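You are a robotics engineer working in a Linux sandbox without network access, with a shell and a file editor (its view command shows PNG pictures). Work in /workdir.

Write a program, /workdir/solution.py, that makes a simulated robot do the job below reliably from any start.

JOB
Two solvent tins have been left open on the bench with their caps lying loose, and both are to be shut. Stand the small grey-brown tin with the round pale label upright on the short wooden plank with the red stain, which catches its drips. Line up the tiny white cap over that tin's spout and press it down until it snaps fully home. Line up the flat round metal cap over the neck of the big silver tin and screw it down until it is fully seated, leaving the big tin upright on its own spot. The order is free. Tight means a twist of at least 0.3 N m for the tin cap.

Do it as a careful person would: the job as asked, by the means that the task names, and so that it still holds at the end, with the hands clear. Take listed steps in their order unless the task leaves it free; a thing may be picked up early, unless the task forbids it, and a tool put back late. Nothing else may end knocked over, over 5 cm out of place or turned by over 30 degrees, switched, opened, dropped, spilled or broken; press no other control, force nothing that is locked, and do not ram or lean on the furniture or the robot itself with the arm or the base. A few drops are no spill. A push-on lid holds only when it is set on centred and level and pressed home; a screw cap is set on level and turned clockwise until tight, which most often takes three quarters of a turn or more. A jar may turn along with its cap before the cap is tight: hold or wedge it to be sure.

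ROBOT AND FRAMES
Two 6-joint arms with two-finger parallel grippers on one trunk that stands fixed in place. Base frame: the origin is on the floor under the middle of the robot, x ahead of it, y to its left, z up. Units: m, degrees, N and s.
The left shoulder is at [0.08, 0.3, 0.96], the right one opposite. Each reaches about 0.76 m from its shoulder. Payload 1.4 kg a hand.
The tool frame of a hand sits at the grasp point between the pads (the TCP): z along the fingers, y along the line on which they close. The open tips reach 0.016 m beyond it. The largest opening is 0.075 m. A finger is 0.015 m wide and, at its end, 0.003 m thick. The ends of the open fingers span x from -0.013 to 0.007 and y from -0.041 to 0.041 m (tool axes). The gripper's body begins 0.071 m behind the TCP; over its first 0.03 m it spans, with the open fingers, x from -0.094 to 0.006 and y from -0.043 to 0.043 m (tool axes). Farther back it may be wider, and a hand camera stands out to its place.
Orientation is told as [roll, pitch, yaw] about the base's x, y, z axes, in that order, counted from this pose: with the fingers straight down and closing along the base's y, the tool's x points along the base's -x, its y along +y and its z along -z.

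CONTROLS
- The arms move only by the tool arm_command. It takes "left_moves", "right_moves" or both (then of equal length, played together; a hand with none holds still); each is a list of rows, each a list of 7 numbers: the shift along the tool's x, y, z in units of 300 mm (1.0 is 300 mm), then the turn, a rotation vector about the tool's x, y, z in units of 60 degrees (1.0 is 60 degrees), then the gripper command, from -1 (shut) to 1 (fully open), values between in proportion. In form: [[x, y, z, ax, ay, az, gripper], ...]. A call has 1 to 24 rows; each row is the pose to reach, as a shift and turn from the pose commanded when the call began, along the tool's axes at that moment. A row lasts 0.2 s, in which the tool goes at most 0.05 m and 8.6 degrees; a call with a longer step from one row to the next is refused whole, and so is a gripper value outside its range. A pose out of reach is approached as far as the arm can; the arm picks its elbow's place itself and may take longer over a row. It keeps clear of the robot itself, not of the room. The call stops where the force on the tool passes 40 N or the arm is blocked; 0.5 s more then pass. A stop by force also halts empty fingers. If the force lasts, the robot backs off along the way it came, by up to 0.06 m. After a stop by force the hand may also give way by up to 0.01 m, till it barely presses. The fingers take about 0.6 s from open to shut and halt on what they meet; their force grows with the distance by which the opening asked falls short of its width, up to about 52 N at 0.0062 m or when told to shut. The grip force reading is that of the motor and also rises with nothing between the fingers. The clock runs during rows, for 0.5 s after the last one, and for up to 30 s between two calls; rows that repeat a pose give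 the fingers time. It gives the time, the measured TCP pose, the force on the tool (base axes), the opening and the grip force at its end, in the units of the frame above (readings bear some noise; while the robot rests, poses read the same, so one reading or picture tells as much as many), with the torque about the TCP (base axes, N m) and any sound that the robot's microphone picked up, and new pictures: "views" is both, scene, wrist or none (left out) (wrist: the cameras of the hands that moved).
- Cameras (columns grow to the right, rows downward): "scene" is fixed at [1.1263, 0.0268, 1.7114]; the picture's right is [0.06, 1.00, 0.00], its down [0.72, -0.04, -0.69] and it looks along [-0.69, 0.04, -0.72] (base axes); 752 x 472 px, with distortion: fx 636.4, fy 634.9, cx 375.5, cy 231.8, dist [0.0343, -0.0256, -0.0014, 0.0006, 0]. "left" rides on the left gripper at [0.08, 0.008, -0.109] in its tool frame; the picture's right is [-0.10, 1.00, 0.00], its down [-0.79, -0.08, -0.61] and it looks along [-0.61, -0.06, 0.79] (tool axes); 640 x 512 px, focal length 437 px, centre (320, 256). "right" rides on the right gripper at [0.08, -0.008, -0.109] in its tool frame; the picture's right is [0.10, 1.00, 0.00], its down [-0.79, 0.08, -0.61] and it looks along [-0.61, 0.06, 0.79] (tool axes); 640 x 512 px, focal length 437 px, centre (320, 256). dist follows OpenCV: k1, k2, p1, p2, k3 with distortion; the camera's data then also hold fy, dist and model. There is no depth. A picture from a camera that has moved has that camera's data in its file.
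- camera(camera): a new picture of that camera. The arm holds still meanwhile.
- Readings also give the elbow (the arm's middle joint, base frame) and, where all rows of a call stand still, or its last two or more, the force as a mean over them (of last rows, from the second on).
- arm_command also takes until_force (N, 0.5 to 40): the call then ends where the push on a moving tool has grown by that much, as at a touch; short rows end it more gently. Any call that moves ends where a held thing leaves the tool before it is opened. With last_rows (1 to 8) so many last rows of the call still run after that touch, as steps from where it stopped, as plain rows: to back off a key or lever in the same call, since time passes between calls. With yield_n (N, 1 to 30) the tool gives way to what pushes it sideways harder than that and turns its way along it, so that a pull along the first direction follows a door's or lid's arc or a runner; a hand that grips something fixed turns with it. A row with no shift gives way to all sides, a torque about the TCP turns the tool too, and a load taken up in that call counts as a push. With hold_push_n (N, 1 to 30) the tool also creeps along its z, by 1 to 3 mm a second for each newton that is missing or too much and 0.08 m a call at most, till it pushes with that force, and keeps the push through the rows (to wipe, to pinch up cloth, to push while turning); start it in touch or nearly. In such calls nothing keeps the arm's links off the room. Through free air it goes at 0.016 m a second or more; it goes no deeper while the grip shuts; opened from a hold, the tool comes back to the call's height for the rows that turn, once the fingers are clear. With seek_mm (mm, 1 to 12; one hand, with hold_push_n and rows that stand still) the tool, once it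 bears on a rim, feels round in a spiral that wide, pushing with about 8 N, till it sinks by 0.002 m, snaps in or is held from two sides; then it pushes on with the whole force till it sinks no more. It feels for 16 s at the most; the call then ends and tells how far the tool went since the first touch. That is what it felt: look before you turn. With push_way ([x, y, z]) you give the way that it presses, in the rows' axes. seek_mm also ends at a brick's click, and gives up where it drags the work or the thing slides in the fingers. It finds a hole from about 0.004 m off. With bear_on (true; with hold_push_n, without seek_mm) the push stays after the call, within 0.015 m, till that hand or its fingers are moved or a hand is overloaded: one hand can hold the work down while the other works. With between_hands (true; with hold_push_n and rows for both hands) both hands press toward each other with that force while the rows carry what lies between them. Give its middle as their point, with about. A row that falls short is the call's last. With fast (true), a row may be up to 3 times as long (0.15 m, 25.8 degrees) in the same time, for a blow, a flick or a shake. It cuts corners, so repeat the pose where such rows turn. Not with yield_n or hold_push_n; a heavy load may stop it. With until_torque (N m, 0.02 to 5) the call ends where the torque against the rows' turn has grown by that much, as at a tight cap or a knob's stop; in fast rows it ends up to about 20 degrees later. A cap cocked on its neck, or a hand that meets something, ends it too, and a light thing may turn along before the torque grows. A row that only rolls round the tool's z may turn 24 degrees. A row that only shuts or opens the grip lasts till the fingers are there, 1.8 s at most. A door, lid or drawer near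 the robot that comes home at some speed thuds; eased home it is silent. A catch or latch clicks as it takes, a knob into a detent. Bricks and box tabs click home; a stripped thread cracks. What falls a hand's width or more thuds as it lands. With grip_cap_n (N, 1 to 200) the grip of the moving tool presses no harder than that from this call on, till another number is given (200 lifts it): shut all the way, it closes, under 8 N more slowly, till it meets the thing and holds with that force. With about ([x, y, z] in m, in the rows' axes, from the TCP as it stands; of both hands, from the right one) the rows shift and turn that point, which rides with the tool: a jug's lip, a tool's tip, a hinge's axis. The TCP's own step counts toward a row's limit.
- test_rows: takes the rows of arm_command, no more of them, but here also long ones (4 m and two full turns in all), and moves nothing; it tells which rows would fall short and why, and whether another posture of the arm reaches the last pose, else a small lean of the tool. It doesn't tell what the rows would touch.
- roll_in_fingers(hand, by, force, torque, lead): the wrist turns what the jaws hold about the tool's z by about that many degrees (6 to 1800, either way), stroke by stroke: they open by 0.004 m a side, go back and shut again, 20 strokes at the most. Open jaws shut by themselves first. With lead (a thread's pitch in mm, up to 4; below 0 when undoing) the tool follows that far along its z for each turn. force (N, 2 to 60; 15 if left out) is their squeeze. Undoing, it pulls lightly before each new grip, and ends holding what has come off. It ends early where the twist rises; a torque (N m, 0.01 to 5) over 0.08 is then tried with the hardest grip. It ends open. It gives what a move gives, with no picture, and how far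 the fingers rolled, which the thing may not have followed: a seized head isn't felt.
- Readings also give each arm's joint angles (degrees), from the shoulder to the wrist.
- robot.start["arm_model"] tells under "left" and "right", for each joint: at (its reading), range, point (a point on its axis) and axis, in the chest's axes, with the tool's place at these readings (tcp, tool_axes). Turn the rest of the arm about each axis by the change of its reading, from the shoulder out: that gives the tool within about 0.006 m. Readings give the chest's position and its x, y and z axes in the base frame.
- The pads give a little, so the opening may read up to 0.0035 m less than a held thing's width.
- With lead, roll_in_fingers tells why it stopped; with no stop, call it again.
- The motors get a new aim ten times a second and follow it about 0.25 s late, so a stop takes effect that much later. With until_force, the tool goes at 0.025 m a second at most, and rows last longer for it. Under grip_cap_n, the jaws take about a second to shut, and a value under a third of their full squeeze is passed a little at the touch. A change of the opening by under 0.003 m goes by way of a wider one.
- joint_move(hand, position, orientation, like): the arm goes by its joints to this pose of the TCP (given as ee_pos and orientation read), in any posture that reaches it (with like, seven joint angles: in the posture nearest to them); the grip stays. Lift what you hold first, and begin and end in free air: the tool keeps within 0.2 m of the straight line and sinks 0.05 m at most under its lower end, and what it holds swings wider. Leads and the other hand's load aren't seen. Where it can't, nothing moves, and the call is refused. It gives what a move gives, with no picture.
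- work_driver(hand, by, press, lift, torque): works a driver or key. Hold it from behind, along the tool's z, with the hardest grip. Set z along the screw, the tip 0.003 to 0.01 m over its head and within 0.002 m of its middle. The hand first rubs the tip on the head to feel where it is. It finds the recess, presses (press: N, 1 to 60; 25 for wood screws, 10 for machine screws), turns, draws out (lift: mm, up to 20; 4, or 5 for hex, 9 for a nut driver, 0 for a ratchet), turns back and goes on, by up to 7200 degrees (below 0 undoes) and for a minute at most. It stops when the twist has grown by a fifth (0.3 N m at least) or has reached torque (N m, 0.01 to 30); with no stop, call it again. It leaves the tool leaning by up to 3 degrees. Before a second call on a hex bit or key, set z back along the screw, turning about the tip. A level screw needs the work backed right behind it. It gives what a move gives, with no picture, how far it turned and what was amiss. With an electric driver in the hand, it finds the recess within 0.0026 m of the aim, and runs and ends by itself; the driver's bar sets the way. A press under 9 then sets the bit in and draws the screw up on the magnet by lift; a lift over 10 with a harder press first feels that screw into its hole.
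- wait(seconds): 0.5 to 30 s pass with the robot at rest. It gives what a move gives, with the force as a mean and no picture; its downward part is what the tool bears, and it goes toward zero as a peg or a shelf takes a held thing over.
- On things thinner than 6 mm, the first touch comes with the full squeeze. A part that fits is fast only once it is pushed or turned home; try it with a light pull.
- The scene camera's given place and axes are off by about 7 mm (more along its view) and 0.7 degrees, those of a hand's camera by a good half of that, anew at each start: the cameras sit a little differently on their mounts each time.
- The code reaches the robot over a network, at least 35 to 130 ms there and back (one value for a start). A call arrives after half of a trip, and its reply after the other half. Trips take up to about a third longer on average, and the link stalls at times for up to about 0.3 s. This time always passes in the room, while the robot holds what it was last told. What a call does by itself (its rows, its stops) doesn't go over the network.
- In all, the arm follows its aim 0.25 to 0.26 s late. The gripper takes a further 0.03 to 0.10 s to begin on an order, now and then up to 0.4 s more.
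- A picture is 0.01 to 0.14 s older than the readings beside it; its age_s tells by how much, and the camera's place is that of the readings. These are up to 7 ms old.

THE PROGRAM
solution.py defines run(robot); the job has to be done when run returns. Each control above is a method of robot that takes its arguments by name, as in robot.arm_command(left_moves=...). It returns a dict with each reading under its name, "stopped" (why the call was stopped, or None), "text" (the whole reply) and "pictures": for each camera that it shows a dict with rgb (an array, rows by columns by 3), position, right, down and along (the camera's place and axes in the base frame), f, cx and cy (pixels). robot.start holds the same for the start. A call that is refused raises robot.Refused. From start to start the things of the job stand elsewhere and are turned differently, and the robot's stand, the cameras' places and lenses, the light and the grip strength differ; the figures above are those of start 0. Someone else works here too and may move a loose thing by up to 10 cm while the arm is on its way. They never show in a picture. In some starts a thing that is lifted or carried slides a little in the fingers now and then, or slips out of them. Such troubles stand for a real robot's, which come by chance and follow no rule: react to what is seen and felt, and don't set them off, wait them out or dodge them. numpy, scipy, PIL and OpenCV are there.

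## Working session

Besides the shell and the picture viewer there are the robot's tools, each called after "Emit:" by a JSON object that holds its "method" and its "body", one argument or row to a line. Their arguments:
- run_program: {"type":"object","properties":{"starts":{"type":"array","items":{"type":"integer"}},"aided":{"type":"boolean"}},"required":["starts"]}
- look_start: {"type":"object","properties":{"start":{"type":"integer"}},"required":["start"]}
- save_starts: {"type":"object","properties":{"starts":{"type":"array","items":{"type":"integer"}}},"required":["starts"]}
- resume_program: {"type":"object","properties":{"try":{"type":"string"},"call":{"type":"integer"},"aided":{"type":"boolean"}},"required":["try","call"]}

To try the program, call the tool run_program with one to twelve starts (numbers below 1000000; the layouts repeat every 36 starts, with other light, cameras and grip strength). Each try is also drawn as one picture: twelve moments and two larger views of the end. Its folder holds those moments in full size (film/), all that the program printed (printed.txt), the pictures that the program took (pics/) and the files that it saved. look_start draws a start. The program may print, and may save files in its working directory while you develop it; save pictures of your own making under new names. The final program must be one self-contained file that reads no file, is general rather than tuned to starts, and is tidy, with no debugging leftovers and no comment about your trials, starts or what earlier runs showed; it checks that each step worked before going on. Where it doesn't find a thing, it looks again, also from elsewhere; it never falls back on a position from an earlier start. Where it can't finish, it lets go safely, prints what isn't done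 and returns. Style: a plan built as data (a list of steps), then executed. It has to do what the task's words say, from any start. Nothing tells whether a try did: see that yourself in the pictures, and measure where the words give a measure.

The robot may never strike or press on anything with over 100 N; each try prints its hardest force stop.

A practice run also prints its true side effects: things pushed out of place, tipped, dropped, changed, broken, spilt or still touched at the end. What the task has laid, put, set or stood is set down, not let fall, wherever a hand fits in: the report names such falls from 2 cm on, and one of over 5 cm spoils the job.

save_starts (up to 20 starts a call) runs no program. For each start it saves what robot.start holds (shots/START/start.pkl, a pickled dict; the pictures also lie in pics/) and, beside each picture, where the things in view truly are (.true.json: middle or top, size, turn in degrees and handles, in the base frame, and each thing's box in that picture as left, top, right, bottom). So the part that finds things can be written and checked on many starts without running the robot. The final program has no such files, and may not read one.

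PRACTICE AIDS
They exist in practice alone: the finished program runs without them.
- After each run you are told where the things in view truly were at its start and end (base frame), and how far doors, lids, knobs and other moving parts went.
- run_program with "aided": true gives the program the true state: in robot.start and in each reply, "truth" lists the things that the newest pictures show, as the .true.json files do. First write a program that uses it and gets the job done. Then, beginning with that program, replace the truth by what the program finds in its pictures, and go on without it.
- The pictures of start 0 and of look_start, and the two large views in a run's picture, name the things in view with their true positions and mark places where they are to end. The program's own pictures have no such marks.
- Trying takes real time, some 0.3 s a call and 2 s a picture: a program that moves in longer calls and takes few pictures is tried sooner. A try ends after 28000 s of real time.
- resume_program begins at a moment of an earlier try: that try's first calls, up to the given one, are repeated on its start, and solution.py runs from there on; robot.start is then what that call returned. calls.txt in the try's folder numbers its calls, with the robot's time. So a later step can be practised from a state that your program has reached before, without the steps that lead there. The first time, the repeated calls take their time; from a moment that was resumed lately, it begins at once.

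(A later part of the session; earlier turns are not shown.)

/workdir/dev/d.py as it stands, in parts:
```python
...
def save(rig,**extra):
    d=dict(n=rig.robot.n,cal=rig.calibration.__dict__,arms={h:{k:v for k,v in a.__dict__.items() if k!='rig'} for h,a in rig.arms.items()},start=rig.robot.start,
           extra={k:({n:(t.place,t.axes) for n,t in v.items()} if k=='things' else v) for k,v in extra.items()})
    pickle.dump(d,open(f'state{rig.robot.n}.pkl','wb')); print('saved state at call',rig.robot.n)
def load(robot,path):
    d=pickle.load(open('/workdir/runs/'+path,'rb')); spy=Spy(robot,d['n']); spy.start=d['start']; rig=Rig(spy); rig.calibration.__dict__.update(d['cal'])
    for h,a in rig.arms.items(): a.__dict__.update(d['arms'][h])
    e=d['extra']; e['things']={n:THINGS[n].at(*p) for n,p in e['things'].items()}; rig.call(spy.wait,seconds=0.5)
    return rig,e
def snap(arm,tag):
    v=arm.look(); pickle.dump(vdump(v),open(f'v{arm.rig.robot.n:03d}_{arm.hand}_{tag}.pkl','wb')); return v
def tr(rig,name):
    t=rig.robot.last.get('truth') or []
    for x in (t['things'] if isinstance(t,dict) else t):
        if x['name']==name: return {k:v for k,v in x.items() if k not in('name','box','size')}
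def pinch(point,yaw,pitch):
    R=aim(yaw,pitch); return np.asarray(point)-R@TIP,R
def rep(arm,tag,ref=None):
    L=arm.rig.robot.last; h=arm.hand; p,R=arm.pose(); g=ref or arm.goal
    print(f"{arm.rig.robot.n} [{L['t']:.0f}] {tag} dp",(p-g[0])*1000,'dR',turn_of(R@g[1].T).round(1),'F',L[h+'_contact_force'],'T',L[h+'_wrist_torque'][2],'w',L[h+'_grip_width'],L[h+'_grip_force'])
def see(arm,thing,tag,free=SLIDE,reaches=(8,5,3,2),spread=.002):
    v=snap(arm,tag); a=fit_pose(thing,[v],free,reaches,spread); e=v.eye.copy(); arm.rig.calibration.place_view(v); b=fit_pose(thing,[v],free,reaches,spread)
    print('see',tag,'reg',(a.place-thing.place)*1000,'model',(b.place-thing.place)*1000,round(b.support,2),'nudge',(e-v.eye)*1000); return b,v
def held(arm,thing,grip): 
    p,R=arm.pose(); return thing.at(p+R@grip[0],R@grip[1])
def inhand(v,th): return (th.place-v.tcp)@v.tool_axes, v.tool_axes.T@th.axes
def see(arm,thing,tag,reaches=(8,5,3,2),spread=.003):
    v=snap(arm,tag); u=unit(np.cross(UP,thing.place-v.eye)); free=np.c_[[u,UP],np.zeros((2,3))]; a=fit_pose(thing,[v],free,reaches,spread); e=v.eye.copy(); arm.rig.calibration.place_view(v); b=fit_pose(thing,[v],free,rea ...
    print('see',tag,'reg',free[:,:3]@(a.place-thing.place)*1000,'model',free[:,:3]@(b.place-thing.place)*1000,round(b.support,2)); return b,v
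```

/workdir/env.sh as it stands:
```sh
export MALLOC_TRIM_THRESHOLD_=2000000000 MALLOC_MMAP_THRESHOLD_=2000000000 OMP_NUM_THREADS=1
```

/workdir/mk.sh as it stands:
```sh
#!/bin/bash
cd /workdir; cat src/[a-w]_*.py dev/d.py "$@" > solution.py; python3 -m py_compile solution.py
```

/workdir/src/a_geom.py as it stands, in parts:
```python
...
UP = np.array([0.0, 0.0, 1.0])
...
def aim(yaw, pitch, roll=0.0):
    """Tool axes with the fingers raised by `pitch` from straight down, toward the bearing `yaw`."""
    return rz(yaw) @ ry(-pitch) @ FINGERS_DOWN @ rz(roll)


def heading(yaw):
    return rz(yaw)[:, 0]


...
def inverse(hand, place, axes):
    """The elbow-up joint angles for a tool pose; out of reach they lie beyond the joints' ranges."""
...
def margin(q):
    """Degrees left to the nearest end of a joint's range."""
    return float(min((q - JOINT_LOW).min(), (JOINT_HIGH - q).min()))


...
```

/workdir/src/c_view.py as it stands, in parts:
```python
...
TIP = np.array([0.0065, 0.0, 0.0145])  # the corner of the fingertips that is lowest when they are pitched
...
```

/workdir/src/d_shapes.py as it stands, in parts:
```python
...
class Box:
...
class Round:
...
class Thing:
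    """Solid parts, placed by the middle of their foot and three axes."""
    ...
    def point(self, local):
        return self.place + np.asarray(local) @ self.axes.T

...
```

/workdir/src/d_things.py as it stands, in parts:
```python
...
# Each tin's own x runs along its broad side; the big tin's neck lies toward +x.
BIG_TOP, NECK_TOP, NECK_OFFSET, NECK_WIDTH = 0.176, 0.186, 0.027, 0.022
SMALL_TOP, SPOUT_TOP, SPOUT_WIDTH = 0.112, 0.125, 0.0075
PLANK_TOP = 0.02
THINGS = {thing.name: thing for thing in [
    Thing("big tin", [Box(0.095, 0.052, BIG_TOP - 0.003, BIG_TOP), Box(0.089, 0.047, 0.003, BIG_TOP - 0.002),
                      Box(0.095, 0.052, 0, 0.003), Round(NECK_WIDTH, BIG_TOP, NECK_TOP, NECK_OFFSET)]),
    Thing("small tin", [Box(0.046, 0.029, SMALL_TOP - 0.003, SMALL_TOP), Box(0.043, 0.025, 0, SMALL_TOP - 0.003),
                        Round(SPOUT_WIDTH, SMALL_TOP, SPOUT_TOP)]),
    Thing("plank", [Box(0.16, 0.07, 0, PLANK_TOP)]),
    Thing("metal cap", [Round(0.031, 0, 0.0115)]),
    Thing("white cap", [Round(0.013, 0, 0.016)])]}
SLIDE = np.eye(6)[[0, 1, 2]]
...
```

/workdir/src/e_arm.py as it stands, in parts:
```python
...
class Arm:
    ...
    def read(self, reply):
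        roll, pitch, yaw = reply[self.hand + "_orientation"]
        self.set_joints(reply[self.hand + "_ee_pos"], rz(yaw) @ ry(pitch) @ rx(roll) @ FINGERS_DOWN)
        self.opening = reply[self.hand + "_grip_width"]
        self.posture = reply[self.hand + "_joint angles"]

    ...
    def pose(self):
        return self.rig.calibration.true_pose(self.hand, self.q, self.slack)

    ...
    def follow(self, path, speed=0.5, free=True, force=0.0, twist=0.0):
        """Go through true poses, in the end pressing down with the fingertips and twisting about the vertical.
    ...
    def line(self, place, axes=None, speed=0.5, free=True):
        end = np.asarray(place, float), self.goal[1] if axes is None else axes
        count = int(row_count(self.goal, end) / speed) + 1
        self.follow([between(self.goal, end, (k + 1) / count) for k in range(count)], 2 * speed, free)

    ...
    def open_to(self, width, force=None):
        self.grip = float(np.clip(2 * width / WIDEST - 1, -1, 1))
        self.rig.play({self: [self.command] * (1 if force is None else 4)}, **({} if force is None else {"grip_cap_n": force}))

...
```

View /workdir/pics/a.png

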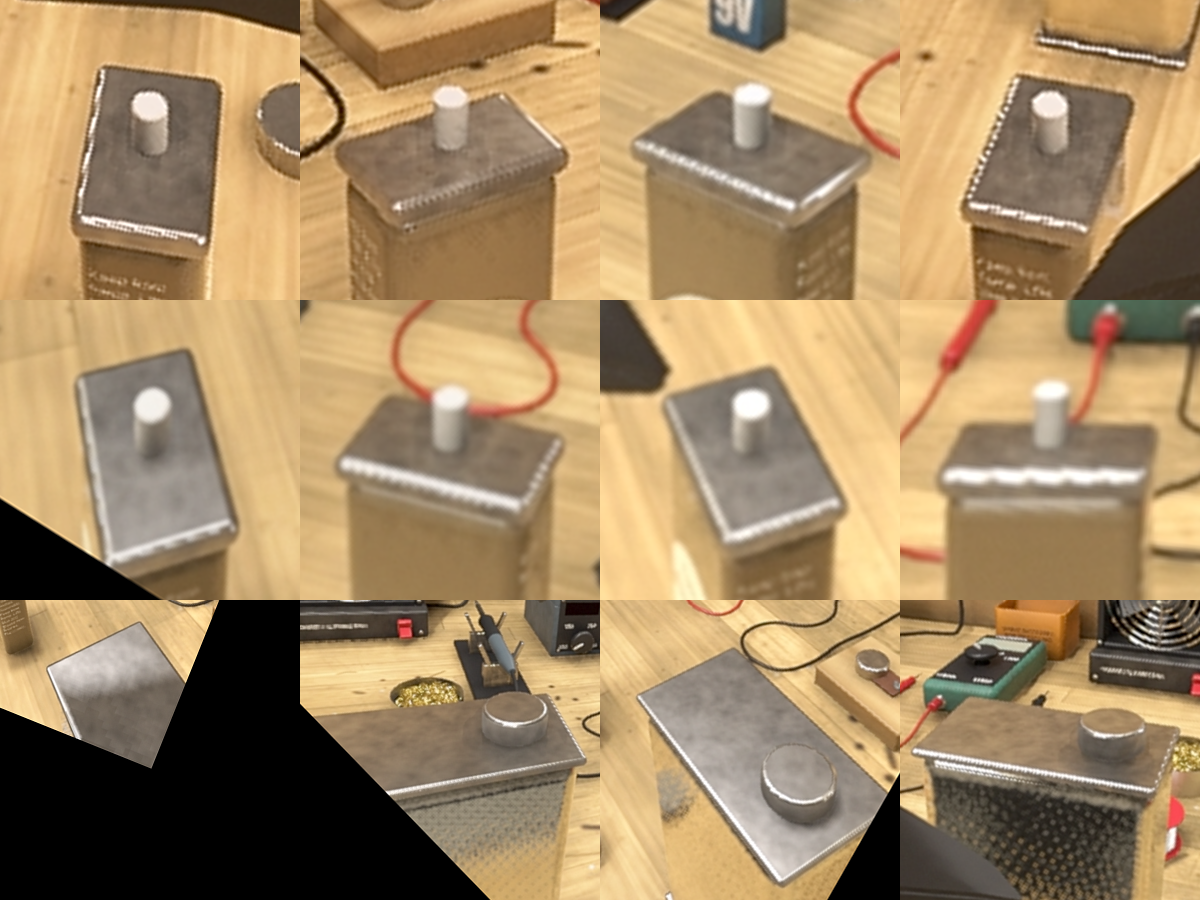

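```bash
cd /workdir; . env.sh; python3 - <<'E'
s=open('src/d_things.py').read()
s=s.replace("0.176, 0.186, 0.027, 0.022","0.1755, 0.186, 0.025, 0.0255").replace("0.112, 0.125, 0.0075","0.1115, 0.1245, 0.008")
s=s.replace("Box(0.095, 0.052, BIG_TOP - 0.003","Box(0.095, 0.053, BIG_TOP - 0.003").replace("Box(0.095, 0.052, 0, 0.003)","Box(0.095, 0.053, 0, 0.003)")
s=s.replace("Box(0.046, 0.029,","Box(0.046, 0.0295,").replace("Box(0.043, 0.025,","Box(0.042, 0.0255,")
s=s.replace("Round(0.031, 0, 0.0115)","Round(0.031, 0.0005, 0.0113)").replace("Round(0.013, 0, 0.016)","Round(0.013, 0.0004, 0.0158)")
open('src/d_things.py','w').write(s)
E
cat > dev/e11.py <<'E'
def st(rig):
    c,t=tr(rig,'tin cap'),tr(rig,'thinner tin'); print('    cap',c and list(c.values()),'tin',t and list(t.values()))
def run(robot):
    rig,e=load(robot,'017_start26/state52.pkl'); T=e['things']; g=e['g']; a=rig.arms['right']; tin=T['big tin']; cap=T['metal cap']
    neck=Thing('neck',[Round(NECK_WIDTH,0,.0103)],tin.point([.027,0,BIG_TOP]),tin.axes); R=aim(12,45)
    neck,v=see(a,neck,'s'); c2,v=see(a,held(a,cap,g),'h'); g=inhand(v,c2); print(neck.place*1000)
    top=neck.place+[0,0,.0105]; p=top-R@g[0]; u=heading(12)
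    for k,d in enumerate([0,1,-1,2,-2,3,-3]):
        q=p+u*d/1000; a.line(q+UP*.008); a.line(q-UP*.007,speed=.08,free=False); rep(a,f'peck {d}',(p,R));  snap(a,f'k{k}'); st(rig)
        if a.pose()[0][2]<p[2]-.0015: break
    save(rig,things=T,g=g,top=top)
    here=a.pose(); c=here[0]+here[1]@g[0]
    a.follow([here],force=4); rep(a,'push',(p,R)); snap(a,'p'); st(rig)
    for yaw in (0,-15,-30):
        R=aim(yaw,45); z=(a.pose()[0]+a.pose()[1]@g[0])[2]; a.follow([(np.r_[c[:2],z]-R@g[0],R)],force=4); rep(a,f'yaw {yaw}'); snap(a,f'y{yaw}'); st(rig)
    print(rig.robot.last['text']); print(rig.robot.last['truth'])
    save(rig,things=T,g=g,top=top)
E
./mk.sh dev/e11.py
```

```text
(no output)
```

Emit:
{"method": "resume_program", "body": {
  "try": "017_start26",
  "call": 52,
  "aided": true
}}

```text
start 26: the program ran to its end; ended at 80 s after 23 calls; force stops 0; side effects: thinner tin/cap is still touched; picture: runs/018_start26/film.png
truly, at the start (base frame, m): naphtha tin middle [0.52, 0.03, 0.962], turned -90.0 degrees; finish test plank middle [0.498, 0.31, 0.91], turned -110.0 degrees; thinner tin middle [0.54, -0.17, 0.993], turned -90.0 degrees; spout cap middle [0.47, 0.1, 0.908], turned -90.0 degrees; tin cap middle [0.48, -0.07, 0.906], turned -90.0 degrees; nine volt battery middle [0.71, 0.185, 0.924], turned -90.0 degrees; grimy bridge cover middle [0.725, 0.35, 0.908], turned -78.0 degrees; spare pickup middle [0.73, 0.25, 0.908], turned -82.0 degrees; solder spool middle [0.72, -0.18, 0.917], turned -150.0 degrees
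truly, at the end (base frame, m): naphtha tin middle [0.52, 0.03, 0.962], turned -90.0 degrees; finish test plank middle [0.498, 0.31, 0.91], turned -110.0 degrees; thinner tin middle [0.54, -0.17, 0.993], turned -90.0 degrees; tin cap middle [0.54, -0.195, 1.086], turned -146.0 degrees; solder spool middle [0.72, -0.18, 0.917], turned -150.0 degrees; wiring block middle [0.73, -0.085, 0.916], turned -90.0 degrees; brass wool pot middle [0.82, -0.19, 0.913], turned -90.0 degrees; iron cord middle [0.755, -0.379, 0.906]; black probe lead middle [0.755, -0.002, 0.903]; soldering iron middle [0.919, -0.268, 0.943], turned -90.0 degrees; red probe lead middle [0.753, 0.095, 0.903]; iron stand middle [0.9, -0.265, 0.93], turned -90.0 degrees; black test probe middle [0.896, -0.028, 0.905], turned -90.0 degrees
4] F [-0.7, -0.5, 2.9] T 0.13 w 0.0302 26.1
    cap [[0.54, -0.195, 1.086], -131.0, 0, [1.08, 1.092]] tin [[0.54, -0.17, 0.993], -90.0, 0, [0.9, 1.086]]
74 [80] yaw -30 dp [ 0.32 -1.3   0.06] dR [-0.3  0.1  0.4] F [-6.6, -4.1, -2.5] T 0.12 w 0.0302 26.3
    cap [[0.54, -0.195, 1.086], -146.0, 0, [1.08, 1.092]] tin [[0.54, -0.17, 0.993], -90.0, 0, [0.9, 1.086]]
taken
[{'name': 'naphtha tin', 'centre': [0.52, 0.03, 0.962], 'size': [0.048, 0.031, 0.125], 'yaw': -90.0, 'tilt': 0, 'foot_top_z': [0.9, 1.025]}, {'name': 'finish test plank', 'centre': [0.498, 0.31, 0.91], 'size': [0.16, 0.07, 0.02], 'yaw': -110.0, 'tilt': 0, 'foot_top_z': [0.9, 0.92]}, {'name': 'thinner tin', 'centre': [0.54, -0.17, 0.993], 'size': [0.096, 0.054, 0.186], 'yaw': -90.0, 'tilt': 0, 'foot_top_z': [0.9, 1.086]}, {'name': 'tin cap', 'centre': [0.54, -0.195, 1.086], 'size': [0.031, 0.031, 0.012], 'yaw': -146.0, 'tilt': 0, 'foot_top_z': [1.08, 1.092]}, {'name': 'solder spool', 'centre': [0.72, -0.18,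 0.917], 'size': [0.063, 0.058, 0.034], 'yaw': -150.0, 'tilt': 0, 'foot_top_z': [0.9, 0.934]}, {'name': 'wiring block', 'centre': [0.73, -0.085, 0.916], 'size': [0.08, 0.06, 0.032], 'yaw': -90.0, 'tilt': 0, 'foot_top_z': [0.9, 0.932]}, {'name': 'brass wool pot', 'centre': [0.82, -0.19, 0.913], 'size': [0.064, 0.064, 0.026], 'yaw': -90.0, 'tilt': 0, 'foot_top_z': [0.9, 0.926]}, {'name': 'spout cap', 'centre': [0.47, 0.1, 0.908], 'size': [0.013, 0.013, 0.016], 'yaw': -90.0, 'tilt': 0, 'foot_top_z': [0.9, 0.916]}, {'name': 'iron cord', 'centre': [0.755, -0.379, 0.906], 'corners': [[0.912, -0.412, 0.918], [0.82, -0.268, 0.943], [0.693, -0.299, 0.903], [0.707, -0.489, 0.902]], 'top_z': 0.943}, {'name': 'black probe lead', 'centre': [0.755, -0.002, 0.903], 'corners': [[0.854, 0.02, 0.914], [0.684, 0.025, 0.902], [0.685, -0.02, 0.902], [0.84, -0.028, 0.905]], 'top_z': 0.914}, {'name': 'soldering iron', 'centre': [0.919, -0.268, 0.943], 'size': [0.017, 0.017, 0.198], 'yaw': -90.0, 'tilt': 90, 'foot_top_z': [0.932, 0.954]}, {'name': 'red probe lead', 'centre': [0.753, 0.095, 0.903], 'corners': [[0.854, 0.06, 0.914], [0.84, 0.125, 0.905], [0.687, 0.118, 0.902], [0.686, 0.064, 0.902]], 'top_z': 0.914}, {'name': 'iron stand', 'centre': [0.9, -0.265, 0.93], 'size': [0.06, 0.15, 0.06], 'yaw': -90.0, 'tilt': 0, 'foot_top_z': [0.9, 0.96]}, {'name': 'black test probe', 'centre': [0.896, -0.028, 0.905], 'size': [0.009, 0.009, 0.112], 'yaw': -90.0, 'tilt': 90, 'foot_top_z': [0.9, 0.909]}]
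saved state at call 75
```

```bash
cd /workdir; grep -v "^\[{" runs/018_start26/printed.txt | cut -c1-200
```

```text
see s reg [2.42 2.19] model [2.55 1.43] 0.27
see h reg [ 0.05 -1.95] model [-0.03 -2.34] 0.4
[ 544.66 -194.13 1074.68]
57 [61] peck 0 dp [ 0.46  0.34 -0.65] dR [ 0.2 -1.  -0.1] F [4.8, 0.5, 4.8] T 0.06 w 0.0302 26.2
    cap [[0.537, -0.195, 1.092], -104.0, 1, [1.085, 1.098]] tin [[0.54, -0.17, 0.993], -90.0, 0, [0.9, 1.086]]
60 [65] peck 1 dp [ 1.85 -0.71 -0.76] dR [ 0.3 -1.  -0. ] F [3.6, 2.3, 4.3] T -0.05 w 0.0302 26.2
    cap [[0.538, -0.196, 1.092], -104.0, 1, [1.085, 1.098]] tin [[0.54, -0.17, 0.993], -90.0, 0, [0.9, 1.086]]
63 [69] peck -1 dp [ 0.36 -0.07 -0.65] dR [ 0.2 -0.9 -0.1] F [4.5, 0.8, 4.9] T 0.04 w 0.0302 25.9
    cap [[0.537, -0.196, 1.092], -104.0, 1, [1.085, 1.098]] tin [[0.54, -0.17, 0.993], -90.0, 0, [0.9, 1.086]]
66 [73] peck 2 dp [ 2.93  0.65 -3.72] dR [ 0.1 -0.3 -0. ] F [4.0, 0.6, 3.2] T 0.03 w 0.0302 25.6
    cap [[0.539, -0.195, 1.089], -104.0, 0, [1.082, 1.095]] tin [[0.54, -0.17, 0.993], -90.0, 0, [0.9, 1.086]]
saved state at call 67
68 [74] push dp [ 0.93  0.74 -6.23] dR [-0.2  0.4 -0.1] F [-0.4, -0.3, 0.3] T 0.07 w 0.0302 25.7
    cap [[0.538, -0.195, 1.087], -104.0, 1, [1.08, 1.093]] tin [[0.539, -0.17, 0.993], -90.0, 1, [0.9, 1.087]]
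70 [76] yaw 0 dp [ 0.81 -0.21 -0.38] dR [-0.1  0.2  0.2] F [1.0, -0.7, 4.4] T 0.06 w 0.0302 26.0
    cap [[0.54, -0.195, 1.086], -116.0, 0, [1.08, 1.092]] tin [[0.54, -0.17, 0.993], -90.0, 0, [0.9, 1.086]]
72 [78] yaw -15 dp [ 0.39 -0.61  0.26] dR [-0.3  0.1  0.4] F [-0.7, -0.5, 2.9] T 0.13 w 0.0302 26.1
    cap [[0.54, -0.195, 1.086], -131.0, 0, [1.08, 1.092]] tin [[0.54, -0.17, 0.993], -90.0, 0, [0.9, 1.086]]
74 [80] yaw -30 dp [ 0.32 -1.3   0.06] dR [-0.3  0.1  0.4] F [-6.6, -4.1, -2.5] T 0.12 w 0.0302 26.3
    cap [[0.54, -0.195, 1.086], -146.0, 0, [1.08, 1.092]] tin [[0.54, -0.17, 0.993], -90.0, 0, [0.9, 1.086]]
taken
saved state at call 75
```

```bash
cd /workdir; . env.sh
cat > dev/e12.py <<'E'
def st(rig):
    c,t=tr(rig,'tin cap'),tr(rig,'thinner tin'); print('    cap',c and list(c.values()),'tin',t and list(t.values())[:3])
def run(robot):
    rig,e=load(robot,'018_start26/state75.pkl'); T=e['things']; g=e['g']; a=rig.arms['right']
    here=a.pose(); c=here[0]+here[1]@g[0]
    def at(yaw,dz=0): R=aim(yaw,45); return c+UP*dz-R@g[0],R
    for s in range(4):
        a.follow([a.pose()],free=False); a.open_to(.05); a.follow([at(y,.002) for y in np.linspace(-30,50,13)],speed=1); rep(a,'back'); a.follow([at(50)]); a.open_to(0,40); rep(a,'shut'); snap(a,'b'); st(rig)
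        y0=50
        for yaw in (30,10,-10,-30):
            a.follow([at(y) for y in np.linspace(y0,yaw,5)[1:]],force=8); y0=yaw; rep(a,f'yaw {yaw}'); snap(a,f'y{yaw}'); st(rig)
        here=a.pose(); c[2]=(here[0]+here[1]@g[0])[2]+.003
        save(rig,things=T,g=g,c=c)
    print('.\n'*30)
E
./mk.sh dev/e12.py
```

```text
(no output)
```

Emit:
{"method": "resume_program", "body": {
  "try": "018_start26",
  "call": 75,
  "aided": true
}}

```text
start 26: the program ran to its end; ended at 174 s after 61 calls; force stops 0; side effects: thinner tin is still touched; picture: runs/019_start26/film.png
truly, at the start (base frame, m): naphtha tin middle [0.52, 0.03, 0.962], turned -90.0 degrees; finish test plank middle [0.498, 0.31, 0.91], turned -110.0 degrees; thinner tin middle [0.54, -0.17, 0.993], turned -90.0 degrees; spout cap middle [0.47, 0.1, 0.908], turned -90.0 degrees; tin cap middle [0.48, -0.07, 0.906], turned -90.0 degrees; nine volt battery middle [0.71, 0.185, 0.924], turned -90.0 degrees; grimy bridge cover middle [0.725, 0.35, 0.908], turned -78.0 degrees; spare pickup middle [0.73, 0.25, 0.908], turned -82.0 degrees; solder spool middle [0.72, -0.18, 0.917], turned -150.0 degrees
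truly, at the end (base frame, m): naphtha tin middle [0.52, 0.03, 0.962], turned -90.0 degrees; finish test plank middle [0.498, 0.31, 0.91], turned -110.0 degrees; thinner tin middle [0.559, -0.157, 0.993], turned -113.0 degrees; tin cap middle [0.55, -0.18, 1.084], turned -25.0 degrees; solder spool middle [0.72, -0.18, 0.917], turned -150.0 degrees; wiring block middle [0.73, -0.085, 0.916], turned -90.0 degrees; spout cap middle [0.47, 0.1, 0.908], turned -90.0 degrees; iron cord middle [0.755, -0.379, 0.906]; brass wool pot middle [0.82, -0.19, 0.913], turned -90.0 degrees; black probe lead middle [0.755, -0.002, 0.903]; soldering iron middle [0.919, -0.268, 0.943], turned -90.0 degrees; red probe lead middle [0.753, 0.095, 0.903]; iron stand middle [0.9, -0.265, 0.93], turned -90.0 degrees; black test probe middle [0.896, -0.028, 0.905], turned -90.0 degrees
truly, parts that move: heat dial turns from 0 (shut) to 240 (open) degrees: 0 at the start, 0 to 0 on the way, 0 at the end
993], -90.0, 0]
105 [127] yaw -30 dp [-2.21  1.21 -2.27] dR [-0.4  1.1  0.7] F [-6.8, -4.3, 2.5] T 0.08 w 0.0296 31.7
    cap [[0.54, -0.195, 1.084], 53.0, 0, [1.078, 1.09]] tin [[0.54, -0.17, 0.993], -90.0, 0]
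saved state at call 106
110 [136] back dp [ 0.47 -0.13 -0.49] dR [ 0.   0.1 -0.1] F [-8.7, 0.9, -5.9] T -0.1 w 0.05 0.1
112 [139] shut dp [-0.08  0.97 -0.89] dR [ 0.2 -0.   0.5] F [3.1, 0.9, 1.5] T 0.01 w 0.0297 32.1
    cap [[0.54, -0.196, 1.084], 53.0, 0, [1.078, 1.09]] tin [[0.54, -0.171, 0.993], -89.0, 0]
114 [142] yaw 30 dp [-0.51  0.29 -3.14] dR [-0.1  0.5  0.2] F [0.7, -0.9, 7.9] T 0.15 w 0.0297 32.4
    cap [[0.54, -0.196, 1.084], 33.0, 0, [1.078, 1.09]] tin [[0.54, -0.171, 0.993], -89.0, 0]
116 [144] yaw 10 dp [-1.25  0.13 -3.36] dR [-0.3  0.5  0.3] F [3.3, -0.1, 7.6] T 0.13 w 0.0297 32.2
    cap [[0.54, -0.196, 1.084], 13.0, 0, [1.078, 1.09]] tin [[0.54, -0.171, 0.993], -90.0, 0]
118 [146] yaw -10 dp [-2.81  1.28 -3.46] dR [-0.5  1.2  1.7] F [-6.9, -3.2, 4.1] T 0.33 w 0.0297 32.1
    cap [[0.538, -0.194, 1.083], -6.0, 0, [1.077, 1.089]] tin [[0.54, -0.169, 0.993], -93.0, 0]
120 [150] yaw -30 dp [-1.34  4.72 -3.22] dR [0.1 1.3 1.9] F [-5.4, -2.7, 3.0] T 0.32 w 0.0297 32.1
    cap [[0.54, -0.19, 1.083], -25.0, 0, [1.077, 1.089]] tin [[0.549, -0.167, 0.993], -113.0, 0]
saved state at call 121
125 [158] back dp [0.75 0.48 0.61] dR [-0.2 -0.2 -0. ] F [-8.2, 1.0, -4.9] T -0.07 w 0.05 0.0
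127 [162] shut dp [-3.82  0.51  7.7 ] dR [ 0.5 -0.7  0.5] F [-4.1, 0.4, -2.2] T 0.01 w 0.0 41.4
    cap [[0.545, -0.186, 1.083], -23.0, 0, [1.077, 1.089]] tin [[0.554, -0.163, 0.993], -111.0, 0]
129 [165] yaw 30 dp [-15.15 -11.9  -14.26] dR [-2.2  4.4 -1.5] F [4.4, -2.6, 9.5] T 0.1 w 0.0 41.3
    cap [[0.545, -0.186, 1.083], -23.0, 0, [1.077, 1.089]] tin [[0.554, -0.163, 0.993], -111.0, 0]
131 [167] yaw 10 dp [-23.51 -10.32 -35.4 ] dR [-2.7  9.2 -0.5] F [0.2, -1.1, 2.2] T 0.06 w 0.0 41.5
    cap [[0.546, -0.185, 1.083], -23.0, 0, [1.077, 1.089]] tin [[0.555, -0.162, 0.993], -111.0, 0]
133 [170] yaw -10 dp [-29.45 -10.79 -44.84] dR [-3.9 12.   0.1] F [-2.9, -2.7, -1.0] T 0.11 w 0.0 41.4
    cap [[0.547, -0.185, 1.083], -23.0, 0, [1.077, 1.089]] tin [[0.556, -0.161, 0.993], -111.0, 0]
135 [174] yaw -30 dp [-23.24  -6.33 -37.59] dR [-2.3 10.9  1.1] F [-6.9, -4.8, -1.7] T 0.07 w 0.0 41.7
    cap [[0.55, -0.18, 1.084], -25.0, 1, [1.078, 1.09]] tin [[0.559, -0.157, 0.993], -113.0, 1]
saved state at call 136
.
.
.
.
.
.
.
.
.
.
.
.
.
.
.
.
.
.
.
.
.
.
.
.
.
.
.
.
.
.
```

```bash
cd /workdir; grep -v "^\.\?$" runs/019_start26/printed.txt | cut -c1-200
```

```text
80 [89] back dp [-1.04 -1.15  0.73] dR [-0.   0.2 -0.3] F [-8.6, 1.6, -6.7] T -0.07 w 0.0502 0.0
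82 [92] shut dp [-0.89  0.11  0.25] dR [ 0.  -0.3  0.4] F [-3.1, -0.3, -0.4] T 0.0 w 0.0298 32.6
    cap [[0.54, -0.195, 1.086], -146.0, 0, [1.08, 1.092]] tin [[0.54, -0.17, 0.993], -90.0, 0]
84 [95] yaw 30 dp [-1.51 -0.34 -2.04] dR [-0.   0.6  0.3] F [2.6, -0.3, 10.4] T 0.07 w 0.0298 32.6
    cap [[0.54, -0.195, 1.086], -166.0, 0, [1.08, 1.092]] tin [[0.54, -0.17, 0.993], -90.0, 0]
86 [98] yaw 10 dp [-2.48  0.02 -2.43] dR [0.  0.3 0.3] F [3.1, 0.0, 9.4] T 0.11 w 0.0298 32.7
    cap [[0.54, -0.195, 1.085], 174.0, 0, [1.079, 1.091]] tin [[0.54, -0.17, 0.993], -90.0, 0]
88 [100] yaw -10 dp [-2.29  0.56 -2.41] dR [0.1 0.7 0.3] F [-2.6, -1.6, 5.8] T 0.09 w 0.0298 32.1
    cap [[0.54, -0.195, 1.085], 154.0, 0, [1.079, 1.091]] tin [[0.54, -0.17, 0.993], -90.0, 0]
90 [103] yaw -30 dp [-2.32  1.28 -2.51] dR [0.1 0.9 0.3] F [-2.4, -2.3, 5.0] T 0.07 w 0.0298 32.8
    cap [[0.54, -0.195, 1.085], 134.0, 0, [1.079, 1.091]] tin [[0.54, -0.17, 0.993], -90.0, 0]
saved state at call 91
95 [112] back dp [ 0.16 -0.85  0.48] dR [ 0.  -0.  -0.2] F [2.4, -0.6, 1.4] T -0.05 w 0.0501 0.1
97 [115] shut dp [-1.07 -0.1   0.5 ] dR [ 0.  -0.2  0.3] F [-3.7, 0.4, -0.7] T -0.02 w 0.0296 32.1
    cap [[0.54, -0.195, 1.085], 134.0, 0, [1.079, 1.091]] tin [[0.54, -0.17, 0.993], -90.0, 0]
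99 [118] yaw 30 dp [-1.84 -0.64 -1.77] dR [-0.2  0.2  0.5] F [3.0, -1.4, 9.9] T 0.06 w 0.0296 32.6
    cap [[0.54, -0.195, 1.085], 114.0, 0, [1.079, 1.091]] tin [[0.54, -0.17, 0.993], -90.0, 0]
101 [121] yaw 10 dp [-2.34 -0.05 -1.9 ] dR [-0.6  0.5  0.2] F [2.2, -0.5, 8.1] T 0.11 w 0.0296 31.8
    cap [[0.54, -0.195, 1.084], 93.0, 0, [1.078, 1.09]] tin [[0.54, -0.17, 0.993], -90.0, 0]
103 [124] yaw -10 dp [-2.39  0.82 -2.07] dR [-0.5  0.7  0. ] F [-4.6, -2.4, 5.1] T 0.04 w 0.0296 32.2
    cap [[0.54, -0.195, 1.084], 73.0, 0, [1.078, 1.09]] tin [[0.54, -0.17, 0.993], -90.0, 0]
105 [127] yaw -30 dp [-2.21  1.21 -2.27] dR [-0.4  1.1  0.7] F [-6.8, -4.3, 2.5] T 0.08 w 0.0296 31.7
    cap [[0.54, -0.195, 1.084], 53.0, 0, [1.078, 1.09]] tin [[0.54, -0.17, 0.993], -90.0, 0]
saved state at call 106
110 [136] back dp [ 0.47 -0.13 -0.49] dR [ 0.   0.1 -0.1] F [-8.7, 0.9, -5.9] T -0.1 w 0.05 0.1
112 [139] shut dp [-0.08  0.97 -0.89] dR [ 0.2 -0.   0.5] F [3.1, 0.9, 1.5] T 0.01 w 0.0297 32.1
    cap [[0.54, -0.196, 1.084], 53.0, 0, [1.078, 1.09]] tin [[0.54, -0.171, 0.993], -89.0, 0]
114 [142] yaw 30 dp [-0.51  0.29 -3.14] dR [-0.1  0.5  0.2] F [0.7, -0.9, 7.9] T 0.15 w 0.0297 32.4
    cap [[0.54, -0.196, 1.084], 33.0, 0, [1.078, 1.09]] tin [[0.54, -0.171, 0.993], -89.0, 0]
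116 [144] yaw 10 dp [-1.25  0.13 -3.36] dR [-0.3  0.5  0.3] F [3.3, -0.1, 7.6] T 0.13 w 0.0297 32.2
    cap [[0.54, -0.196, 1.084], 13.0, 0, [1.078, 1.09]] tin [[0.54, -0.171, 0.993], -90.0, 0]
118 [146] yaw -10 dp [-2.81  1.28 -3.46] dR [-0.5  1.2  1.7] F [-6.9, -3.2, 4.1] T 0.33 w 0.0297 32.1
    cap [[0.538, -0.194, 1.083], -6.0, 0, [1.077, 1.089]] tin [[0.54, -0.169, 0.993], -93.0, 0]
120 [150] yaw -30 dp [-1.34  4.72 -3.22] dR [0.1 1.3 1.9] F [-5.4, -2.7, 3.0] T 0.32 w 0.0297 32.1
    cap [[0.54, -0.19, 1.083], -25.0, 0, [1.077, 1.089]] tin [[0.549, -0.167, 0.993], -113.0, 0]
saved state at call 121
125 [158] back dp [0.75 0.48 0.61] dR [-0.2 -0.2 -0. ] F [-8.2, 1.0, -4.9] T -0.07 w 0.05 0.0
127 [162] shut dp [-3.82  0.51  7.7 ] dR [ 0.5 -0.7  0.5] F [-4.1, 0.4, -2.2] T 0.01 w 0.0 41.4
    cap [[0.545, -0.186, 1.083], -23.0, 0, [1.077, 1.089]] tin [[0.554, -0.163, 0.993], -111.0, 0]
129 [165] yaw 30 dp [-15.15 -11.9  -14.26] dR [-2.2  4.4 -1.5] F [4.4, -2.6, 9.5] T 0.1 w 0.0 41.3
    cap [[0.545, -0.186, 1.083], -23.0, 0, [1.077, 1.089]] tin [[0.554, -0.163, 0.993], -111.0, 0]
131 [167] yaw 10 dp [-23.51 -10.32 -35.4 ] dR [-2.7  9.2 -0.5] F [0.2, -1.1, 2.2] T 0.06 w 0.0 41.5
    cap [[0.546, -0.185, 1.083], -23.0, 0, [1.077, 1.089]] tin [[0.555, -0.162, 0.993], -111.0, 0]
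133 [170] yaw -10 dp [-29.45 -10.79 -44.84] dR [-3.9 12.   0.1] F [-2.9, -2.7, -1.0] T 0.11 w 0.0 41.4
    cap [[0.547, -0.185, 1.083], -23.0, 0, [1.077, 1.089]] tin [[0.556, -0.161, 0.993], -111.0, 0]
135 [174] yaw -30 dp [-23.24  -6.33 -37.59] dR [-2.3 10.9  1.1] F [-6.9, -4.8, -1.7] T 0.07 w 0.0 41.7
    cap [[0.55, -0.18, 1.084], -25.0, 1, [1.078, 1.09]] tin [[0.559, -0.157, 0.993], -113.0, 1]
saved state at call 136
```

```bash
cd /workdir; . env.sh
cat > dev/t23.py <<'E'
exec(open('/workdir/dev/lib.py').read())
OFF={'thinner tin':[0,0],'tin cap':[-.06,.1],'naphtha tin':[-.02,.2],'spout cap':[-.07,.27]}
L={}
for n in range(36):
    T={}
    for f in glob.glob(f'/workdir/shots/{n}/pics/*.true.json'):
        for t in json.load(open(f))['things']: T[t['name']]=t
    b=None
    for k in OFF:
        if k in T: b=np.array(T[k]['centre'][:2])-OFF[k]
    if b is None: print(n,'?'); continue
    pl=T.get('finish test plank'); L[n]=(b,pl and (pl['centre'][:2],pl['yaw']))
    best=None
    for yaw in range(-90,-20,5):
        for pitch in range(50,95,5):
            for z in (1.0,1.03,1.055):
                R=aim(yaw,pitch); cf=np.r_[b+[.0235,.0445],z]; l=heading(yaw+90); d=heading(yaw)
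                tip=cf+d*.012-l*.03
                q=inverse('left',tip-R@TIP,R)
                if margin(q)>3 and best is None: best=(yaw,pitch,z,q.round())
    print(n,b.round(3),'plank',L[n][1],'rL',round(np.hypot(*(b+[.0235,.0445]-[.06,.3])),3),'rR',round(np.hypot(*(b+[0,-.025]-[.06,-.3])),3),best)
pickle.dump(L,open('dev/layouts.pkl','wb'))
E
python3 dev/t23.py
```

```text
0 [ 0.64 -0.12] plank ([0.666, 0.246], -102.0) rL 0.711 rR 0.6 (-85, 90, 1.0, array([-21.,  72.,  30., -12., -64.,   0.]))
1 [ 0.64 -0.17] plank ([0.667, 0.173], -100.0) rL 0.738 rR 0.589 (-75, 90, 1.0, array([-27.,  71.,  32., -13., -48.,   0.]))
2 [ 0.59 -0.22] plank ([0.54, 0.241], -84.0) rL 0.73 rR 0.533 (-85, 90, 1.0, array([-31.,  71.,  32., -13., -54.,   0.]))
3 [ 0.64 -0.22] plank ([0.614, 0.222], 56.0) rL 0.768 rR 0.583 None
4 [ 0.64 -0.17] plank ([0.622, 0.331], 50.0) rL 0.738 rR 0.589 (-75, 90, 1.0, array([-27.,  71.,  32., -13., -48.,   0.]))
5 [ 0.59 -0.12] plank ([0.534, 0.273], 154.0) rL 0.669 rR 0.552 (-90, 80, 1.0, array([-23.,  60.,  40.,  15., -65.,  23.]))
6 [ 0.64 -0.17] plank ([0.689, 0.244], 132.0) rL 0.738 rR 0.589 (-75, 90, 1.0, array([-27.,  71.,  32., -13., -48.,   0.]))
7 [ 0.64 -0.12] plank ([0.589, 0.405], 15.0) rL 0.711 rR 0.6 (-85, 90, 1.0, array([-21.,  72.,  30., -12., -64.,   0.]))
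8 [ 0.64 -0.12] plank ([0.65, 0.202], 100.0) rL 0.711 rR 0.6 (-85, 90, 1.0, array([-21.,  72.,  30., -12., -64.,   0.]))
9 [ 0.69 -0.12] plank ([0.747, 0.302], -121.0) rL 0.754 rR 0.649 (-60, 90, 1.0, array([-24.,  71.,  32., -13., -36.,   0.]))
10 [ 0.64 -0.22] plank ([0.579, 0.276], -104.0) rL 0.768 rR 0.583 None
11 [ 0.64 -0.22] plank ([0.532, 0.174], 88.0) rL 0.768 rR 0.583 None
12 [ 0.54 -0.27] plank ([0.553, 0.228], -61.0) rL 0.728 rR 0.48 (-90, 90, 1.0, array([-37.,  69.,  36., -15., -53.,   0.]))
13 [ 0.59 -0.12] plank ([0.548, 0.291], -157.0) rL 0.669 rR 0.552 (-90, 80, 1.0, array([-23.,  60.,  40.,  15., -65.,  23.]))
14 [ 0.59 -0.12] plank ([0.518, 0.249], -16.0) rL 0.669 rR 0.552 (-90, 80, 1.0, array([-23.,  60.,  40.,  15., -65.,  23.]))
15 [ 0.64 -0.12] plank ([0.662, 0.373], 50.0) rL 0.711 rR 0.6 (-85, 90, 1.0, array([-21.,  72.,  30., -12., -64.,   0.]))
16 [ 0.59 -0.17] plank ([0.543, 0.324], -116.0) rL 0.698 rR 0.54 (-90, 85, 1.0, array([-27.,  66.,  35.,  -0., -63.,  10.]))
17 [ 0.64 -0.17] plank ([0.698, 0.298], -96.0) rL 0.738 rR 0.589 (-75, 90, 1.0, array([-27.,  71.,  32., -13., -48.,   0.]))
18 [ 0.59 -0.17] plank ([0.531, 0.286], 159.0) rL 0.698 rR 0.54 (-90, 85, 1.0, array([-27.,  66.,  35.,  -0., -63.,  10.]))
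19 [ 0.59 -0.22] plank ([0.51, 0.28], -3.0) rL 0.73 rR 0.533 (-85, 90, 1.0, array([-31.,  71.,  32., -13., -54.,   0.]))
20 [ 0.59 -0.12] plank ([0.557, 0.281], 176.0) rL 0.669 rR 0.552 (-90, 80, 1.0, array([-23.,  60.,  40.,  15., -65.,  23.]))
21 [ 0.59 -0.22] plank ([0.584, 0.213], -19.0) rL 0.73 rR 0.533 (-85, 90, 1.0, array([-31.,  71.,  32., -13., -54.,   0.]))
22 [ 0.64 -0.22] plank ([0.641, 0.304], 90.0) rL 0.768 rR 0.583 None
23 [ 0.59 -0.17] plank ([0.63, 0.243], 61.0) rL 0.698 rR 0.54 (-90, 85, 1.0, array([-27.,  66.,  35.,  -0., -63.,  10.]))
24 [ 0.59 -0.22] plank ([0.538, 0.249], -29.0) rL 0.73 rR 0.533 (-85, 90, 1.0, array([-31.,  71.,  32., -13., -54.,   0.]))
25 [ 0.64 -0.17] plank ([0.611, 0.226], -89.0) rL 0.738 rR 0.589 (-75, 90, 1.0, array([-27.,  71.,  32., -13., -48.,   0.]))
26 [ 0.54 -0.17] plank ([0.498, 0.31], -110.0) rL 0.659 rR 0.491 (-90, 70, 1.0, array([-31.,  59.,  32.,  34., -54.,  30.]))
27 [ 0.54 -0.17] plank ([0.466, 0.175], 176.0) rL 0.659 rR 0.491 (-90, 70, 1.0, array([-31.,  59.,  32.,  34., -54.,  30.]))
28 [ 0.64 -0.17] plank ([0.597, 0.222], 171.0) rL 0.738 rR 0.589 (-75, 90, 1.0, array([-27.,  71.,  32., -13., -48.,   0.]))
29 [ 0.64 -0.17] plank ([0.53, 0.266], -91.0) rL 0.738 rR 0.589 (-75, 90, 1.0, array([-27.,  71.,  32., -13., -48.,   0.]))
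30 [ 0.59 -0.22] plank ([0.546, 0.213], 148.0) rL 0.73 rR 0.533 (-85, 90, 1.0, array([-31.,  71.,  32., -13., -54.,   0.]))
31 [ 0.69 -0.22] plank ([0.598, 0.214], -107.0) rL 0.808 rR 0.632 None
32 [ 0.64 -0.17] plank ([0.675, 0.34], 169.0) rL 0.738 rR 0.589 (-75, 90, 1.0, array([-27.,  71.,  32., -13., -48.,   0.]))
33 [ 0.64 -0.12] plank ([0.589, 0.314], -106.0) rL 0.711 rR 0.6 (-85, 90, 1.0, array([-21.,  72.,  30., -12., -64.,   0.]))
34 [ 0.59 -0.17] plank ([0.615, 0.309], 164.0) rL 0.698 rR 0.54 (-90, 85, 1.0, array([-27.,  66.,  35.,  -0., -63.,  10.]))
35 [ 0.59 -0.22] plank ([0.508, 0.262], -45.0) rL 0.73 rR 0.533 (-85, 90, 1.0, array([-31.,  71.,  32., -13., -54.,   0.]))
```

```bash
cd /workdir; . env.sh
cat > dev/e13.py <<'E'
def st(rig):
    c,t=tr(rig,'tin cap'),tr(rig,'thinner tin'); print('    cap',c and list(c.values()),'tin',t and list(t.values()))
def run(robot):
    rig,e=load(robot,'019_start26/state121.pkl'); a=rig.arms['right']
    p,R=a.pose(); a.follow([(p,R)],free=False); rep(a,'unpressed'); a.open_to(0,60); rep(a,'hard'); p,R=a.goal
    for f in (0,-1,-2,-3,-4,-5):
        a.follow([(p+UP*.008,R)],force=f,free=False); rep(a,f'lift {f}'); snap(a,f'l{f}'); st(rig)
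        if a.pose()[0][2]>p[2]+.009: break
    c=p+R@TIP
    a.follow([pinch(c+UP*.008+np.array([-.02,.06,0])*k/10,-30+3*k,45) for k in range(1,11)],speed=.25,force=f); rep(a,'moved'); snap(a,'m'); st(rig)
    a.follow([pinch(c+np.array([-.02,.06,0]),0,45)],speed=.1,force=f); rep(a,'down'); snap(a,'m'); st(rig)
    a.follow([a.goal],free=False); rep(a,'down'); a.open_to(.055); snap(a,'m'); st(rig)
    print({k:v for k,v in rig.robot.last.items() if k not in('pictures','truth','arm_model') and 'left' not in k})
    print('.\n'*3)
E
./mk.sh dev/e13.py
```

```text
(no output)
```

Emit:
{"method": "resume_program", "body": {
  "try": "019_start26",
  "call": 121,
  "aided": true
}}

```text
start 26: the program crashed; ended at 153 s after 3 calls; force stops 0; side effects: thinner tin/cap is still touched; picture: runs/020_start26/film.png
truly, at the start (base frame, m): naphtha tin middle [0.52, 0.03, 0.962], turned -90.0 degrees; finish test plank middle [0.498, 0.31, 0.91], turned -110.0 degrees; thinner tin middle [0.54, -0.17, 0.993], turned -90.0 degrees; spout cap middle [0.47, 0.1, 0.908], turned -90.0 degrees; tin cap middle [0.48, -0.07, 0.906], turned -90.0 degrees; nine volt battery middle [0.71, 0.185, 0.924], turned -90.0 degrees; grimy bridge cover middle [0.725, 0.35, 0.908], turned -78.0 degrees; spare pickup middle [0.73, 0.25, 0.908], turned -82.0 degrees; solder spool middle [0.72, -0.18, 0.917], turned -150.0 degrees
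truly, at the end (base frame, m): naphtha tin middle [0.52, 0.03, 0.962], turned -90.0 degrees; finish test plank middle [0.498, 0.31, 0.91], turned -110.0 degrees; thinner tin middle [0.55, -0.167, 0.993], turned -113.0 degrees; tin cap middle [0.541, -0.189, 1.083], turned -26.0 degrees; solder spool middle [0.72, -0.18, 0.917], turned -150.0 degrees; wiring block middle [0.73, -0.085, 0.916], turned -90.0 degrees; brass wool pot middle [0.82, -0.19, 0.913], turned -90.0 degrees; spout cap middle [0.47, 0.1, 0.908], turned -90.0 degrees; black probe lead middle [0.755, -0.002, 0.903]; iron cord middle [0.755, -0.379, 0.906]; soldering iron middle [0.919, -0.268, 0.943], turned -90.0 degrees; red probe lead middle [0.753, 0.095, 0.903]; iron stand middle [0.9, -0.265, 0.93], turned -90.0 degrees; black test probe middle [0.896, -0.028, 0.905], turned -90.0 degrees; nine volt battery middle [0.71, 0.185, 0.924], turned -90.0 degrees
truly, parts that move: heat dial turns from 0 (shut) to 240 (open) degrees: 0 at the start, 0 to 0 on the way, 0 at the end
123 [152] unpressed dp [0.2  0.94 1.43] dR [-0.1 -0.2  0.1] F [0.0, -1.3, 0.5] T 0.06 w 0.0299 32.4
124 [153] hard dp [0.2  0.94 1.22] dR [-0.1 -0.2  0.1] F [-0.6, -1.2, 1.0] T 0.07 w 0.0295 52.7
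Traceback (most recent call last):
  File "solution.py", line 821, in run
    a.follow([(p+UP*.008,R)],force=f,free=False); rep(a,f'lift {f}'); snap(a,f'l{f}'); st(rig)
    ~~~~~~~~^^^^^^^^^^^^^^^^^^^^^^^^^^^^^^^^^^^^
  File "solution.py", line 663, in follow
    self.rig.play({self: self.commands(path, speed, np.degrees((twist * lever[5] - force * lever[2]) / STIFFNESS))})
                         ~~~~~~~~~~~~~^^^^^^^^^^^^^^^^^^^^^^^^^^^^^^^^^^^^^^^^^^^^^^^^^^^^^^^^^^^^^^^^^^^^^^^^^^^^
  File "solution.py", line 639, in commands
    raise Trouble(f"the {self.hand} arm does not reach there")
<run_path>.Trouble: the right arm does not reach there
```

```bash
cd /workdir; grep -v "^\.\?$" runs/020_start26/printed.txt | cut -c1-200 | head -16; grep -i -h -B1 -A1 "heard" runs/016_start26/printed.txt | head
```

```text
123 [152] unpressed dp [0.2  0.94 1.43] dR [-0.1 -0.2  0.1] F [0.0, -1.3, 0.5] T 0.06 w 0.0299 32.4
124 [153] hard dp [0.2  0.94 1.22] dR [-0.1 -0.2  0.1] F [-0.6, -1.2, 1.0] T 0.07 w 0.0295 52.7
Traceback (most recent call last):
  File "solution.py", line 821, in run
    a.follow([(p+UP*.008,R)],force=f,free=False); rep(a,f'lift {f}'); snap(a,f'l{f}'); st(rig)
    ~~~~~~~~^^^^^^^^^^^^^^^^^^^^^^^^^^^^^^^^^^^^
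  File "solution.py", line 663, in follow
    self.rig.play({self: self.commands(path, speed, np.degrees((twist * lever[5] - force * lever[2]) / STIFFNESS))})
                         ~~~~~~~~~~~~~^^^^^^^^^^^^^^^^^^^^^^^^^^^^^^^^^^^^^^^^^^^^^^^^^^^^^^^^^^^^^^^^^^^^^^^^^^^^
  File "solution.py", line 639, in commands
    raise Trouble(f"the {self.hand} arm does not reach there")
<run_path>.Trouble: the right arm does not reach there
74 [76] push 6 dp [ -2.27   0.45 -13.39] dR [0.1 0.3 0. ] F [3.0, -3.2, 6.6] T 0.05 w 0.012 25.5
   >> 75 heard: snap
75 [76] push 8 dp [ -2.19   0.47 -14.95] dR [ 0.1  0.4 -0.2] F [1.7, -1.1, 9.6] T -0.01 w 0.012 26.7
```

```bash
cd /workdir; . env.sh; sed -i 's/p,R=a.goal$/p,R=a.goal; p=p-[.008,0,0]/' dev/e13.py; ./mk.sh dev/e13.py
```

```text
(no output)
```

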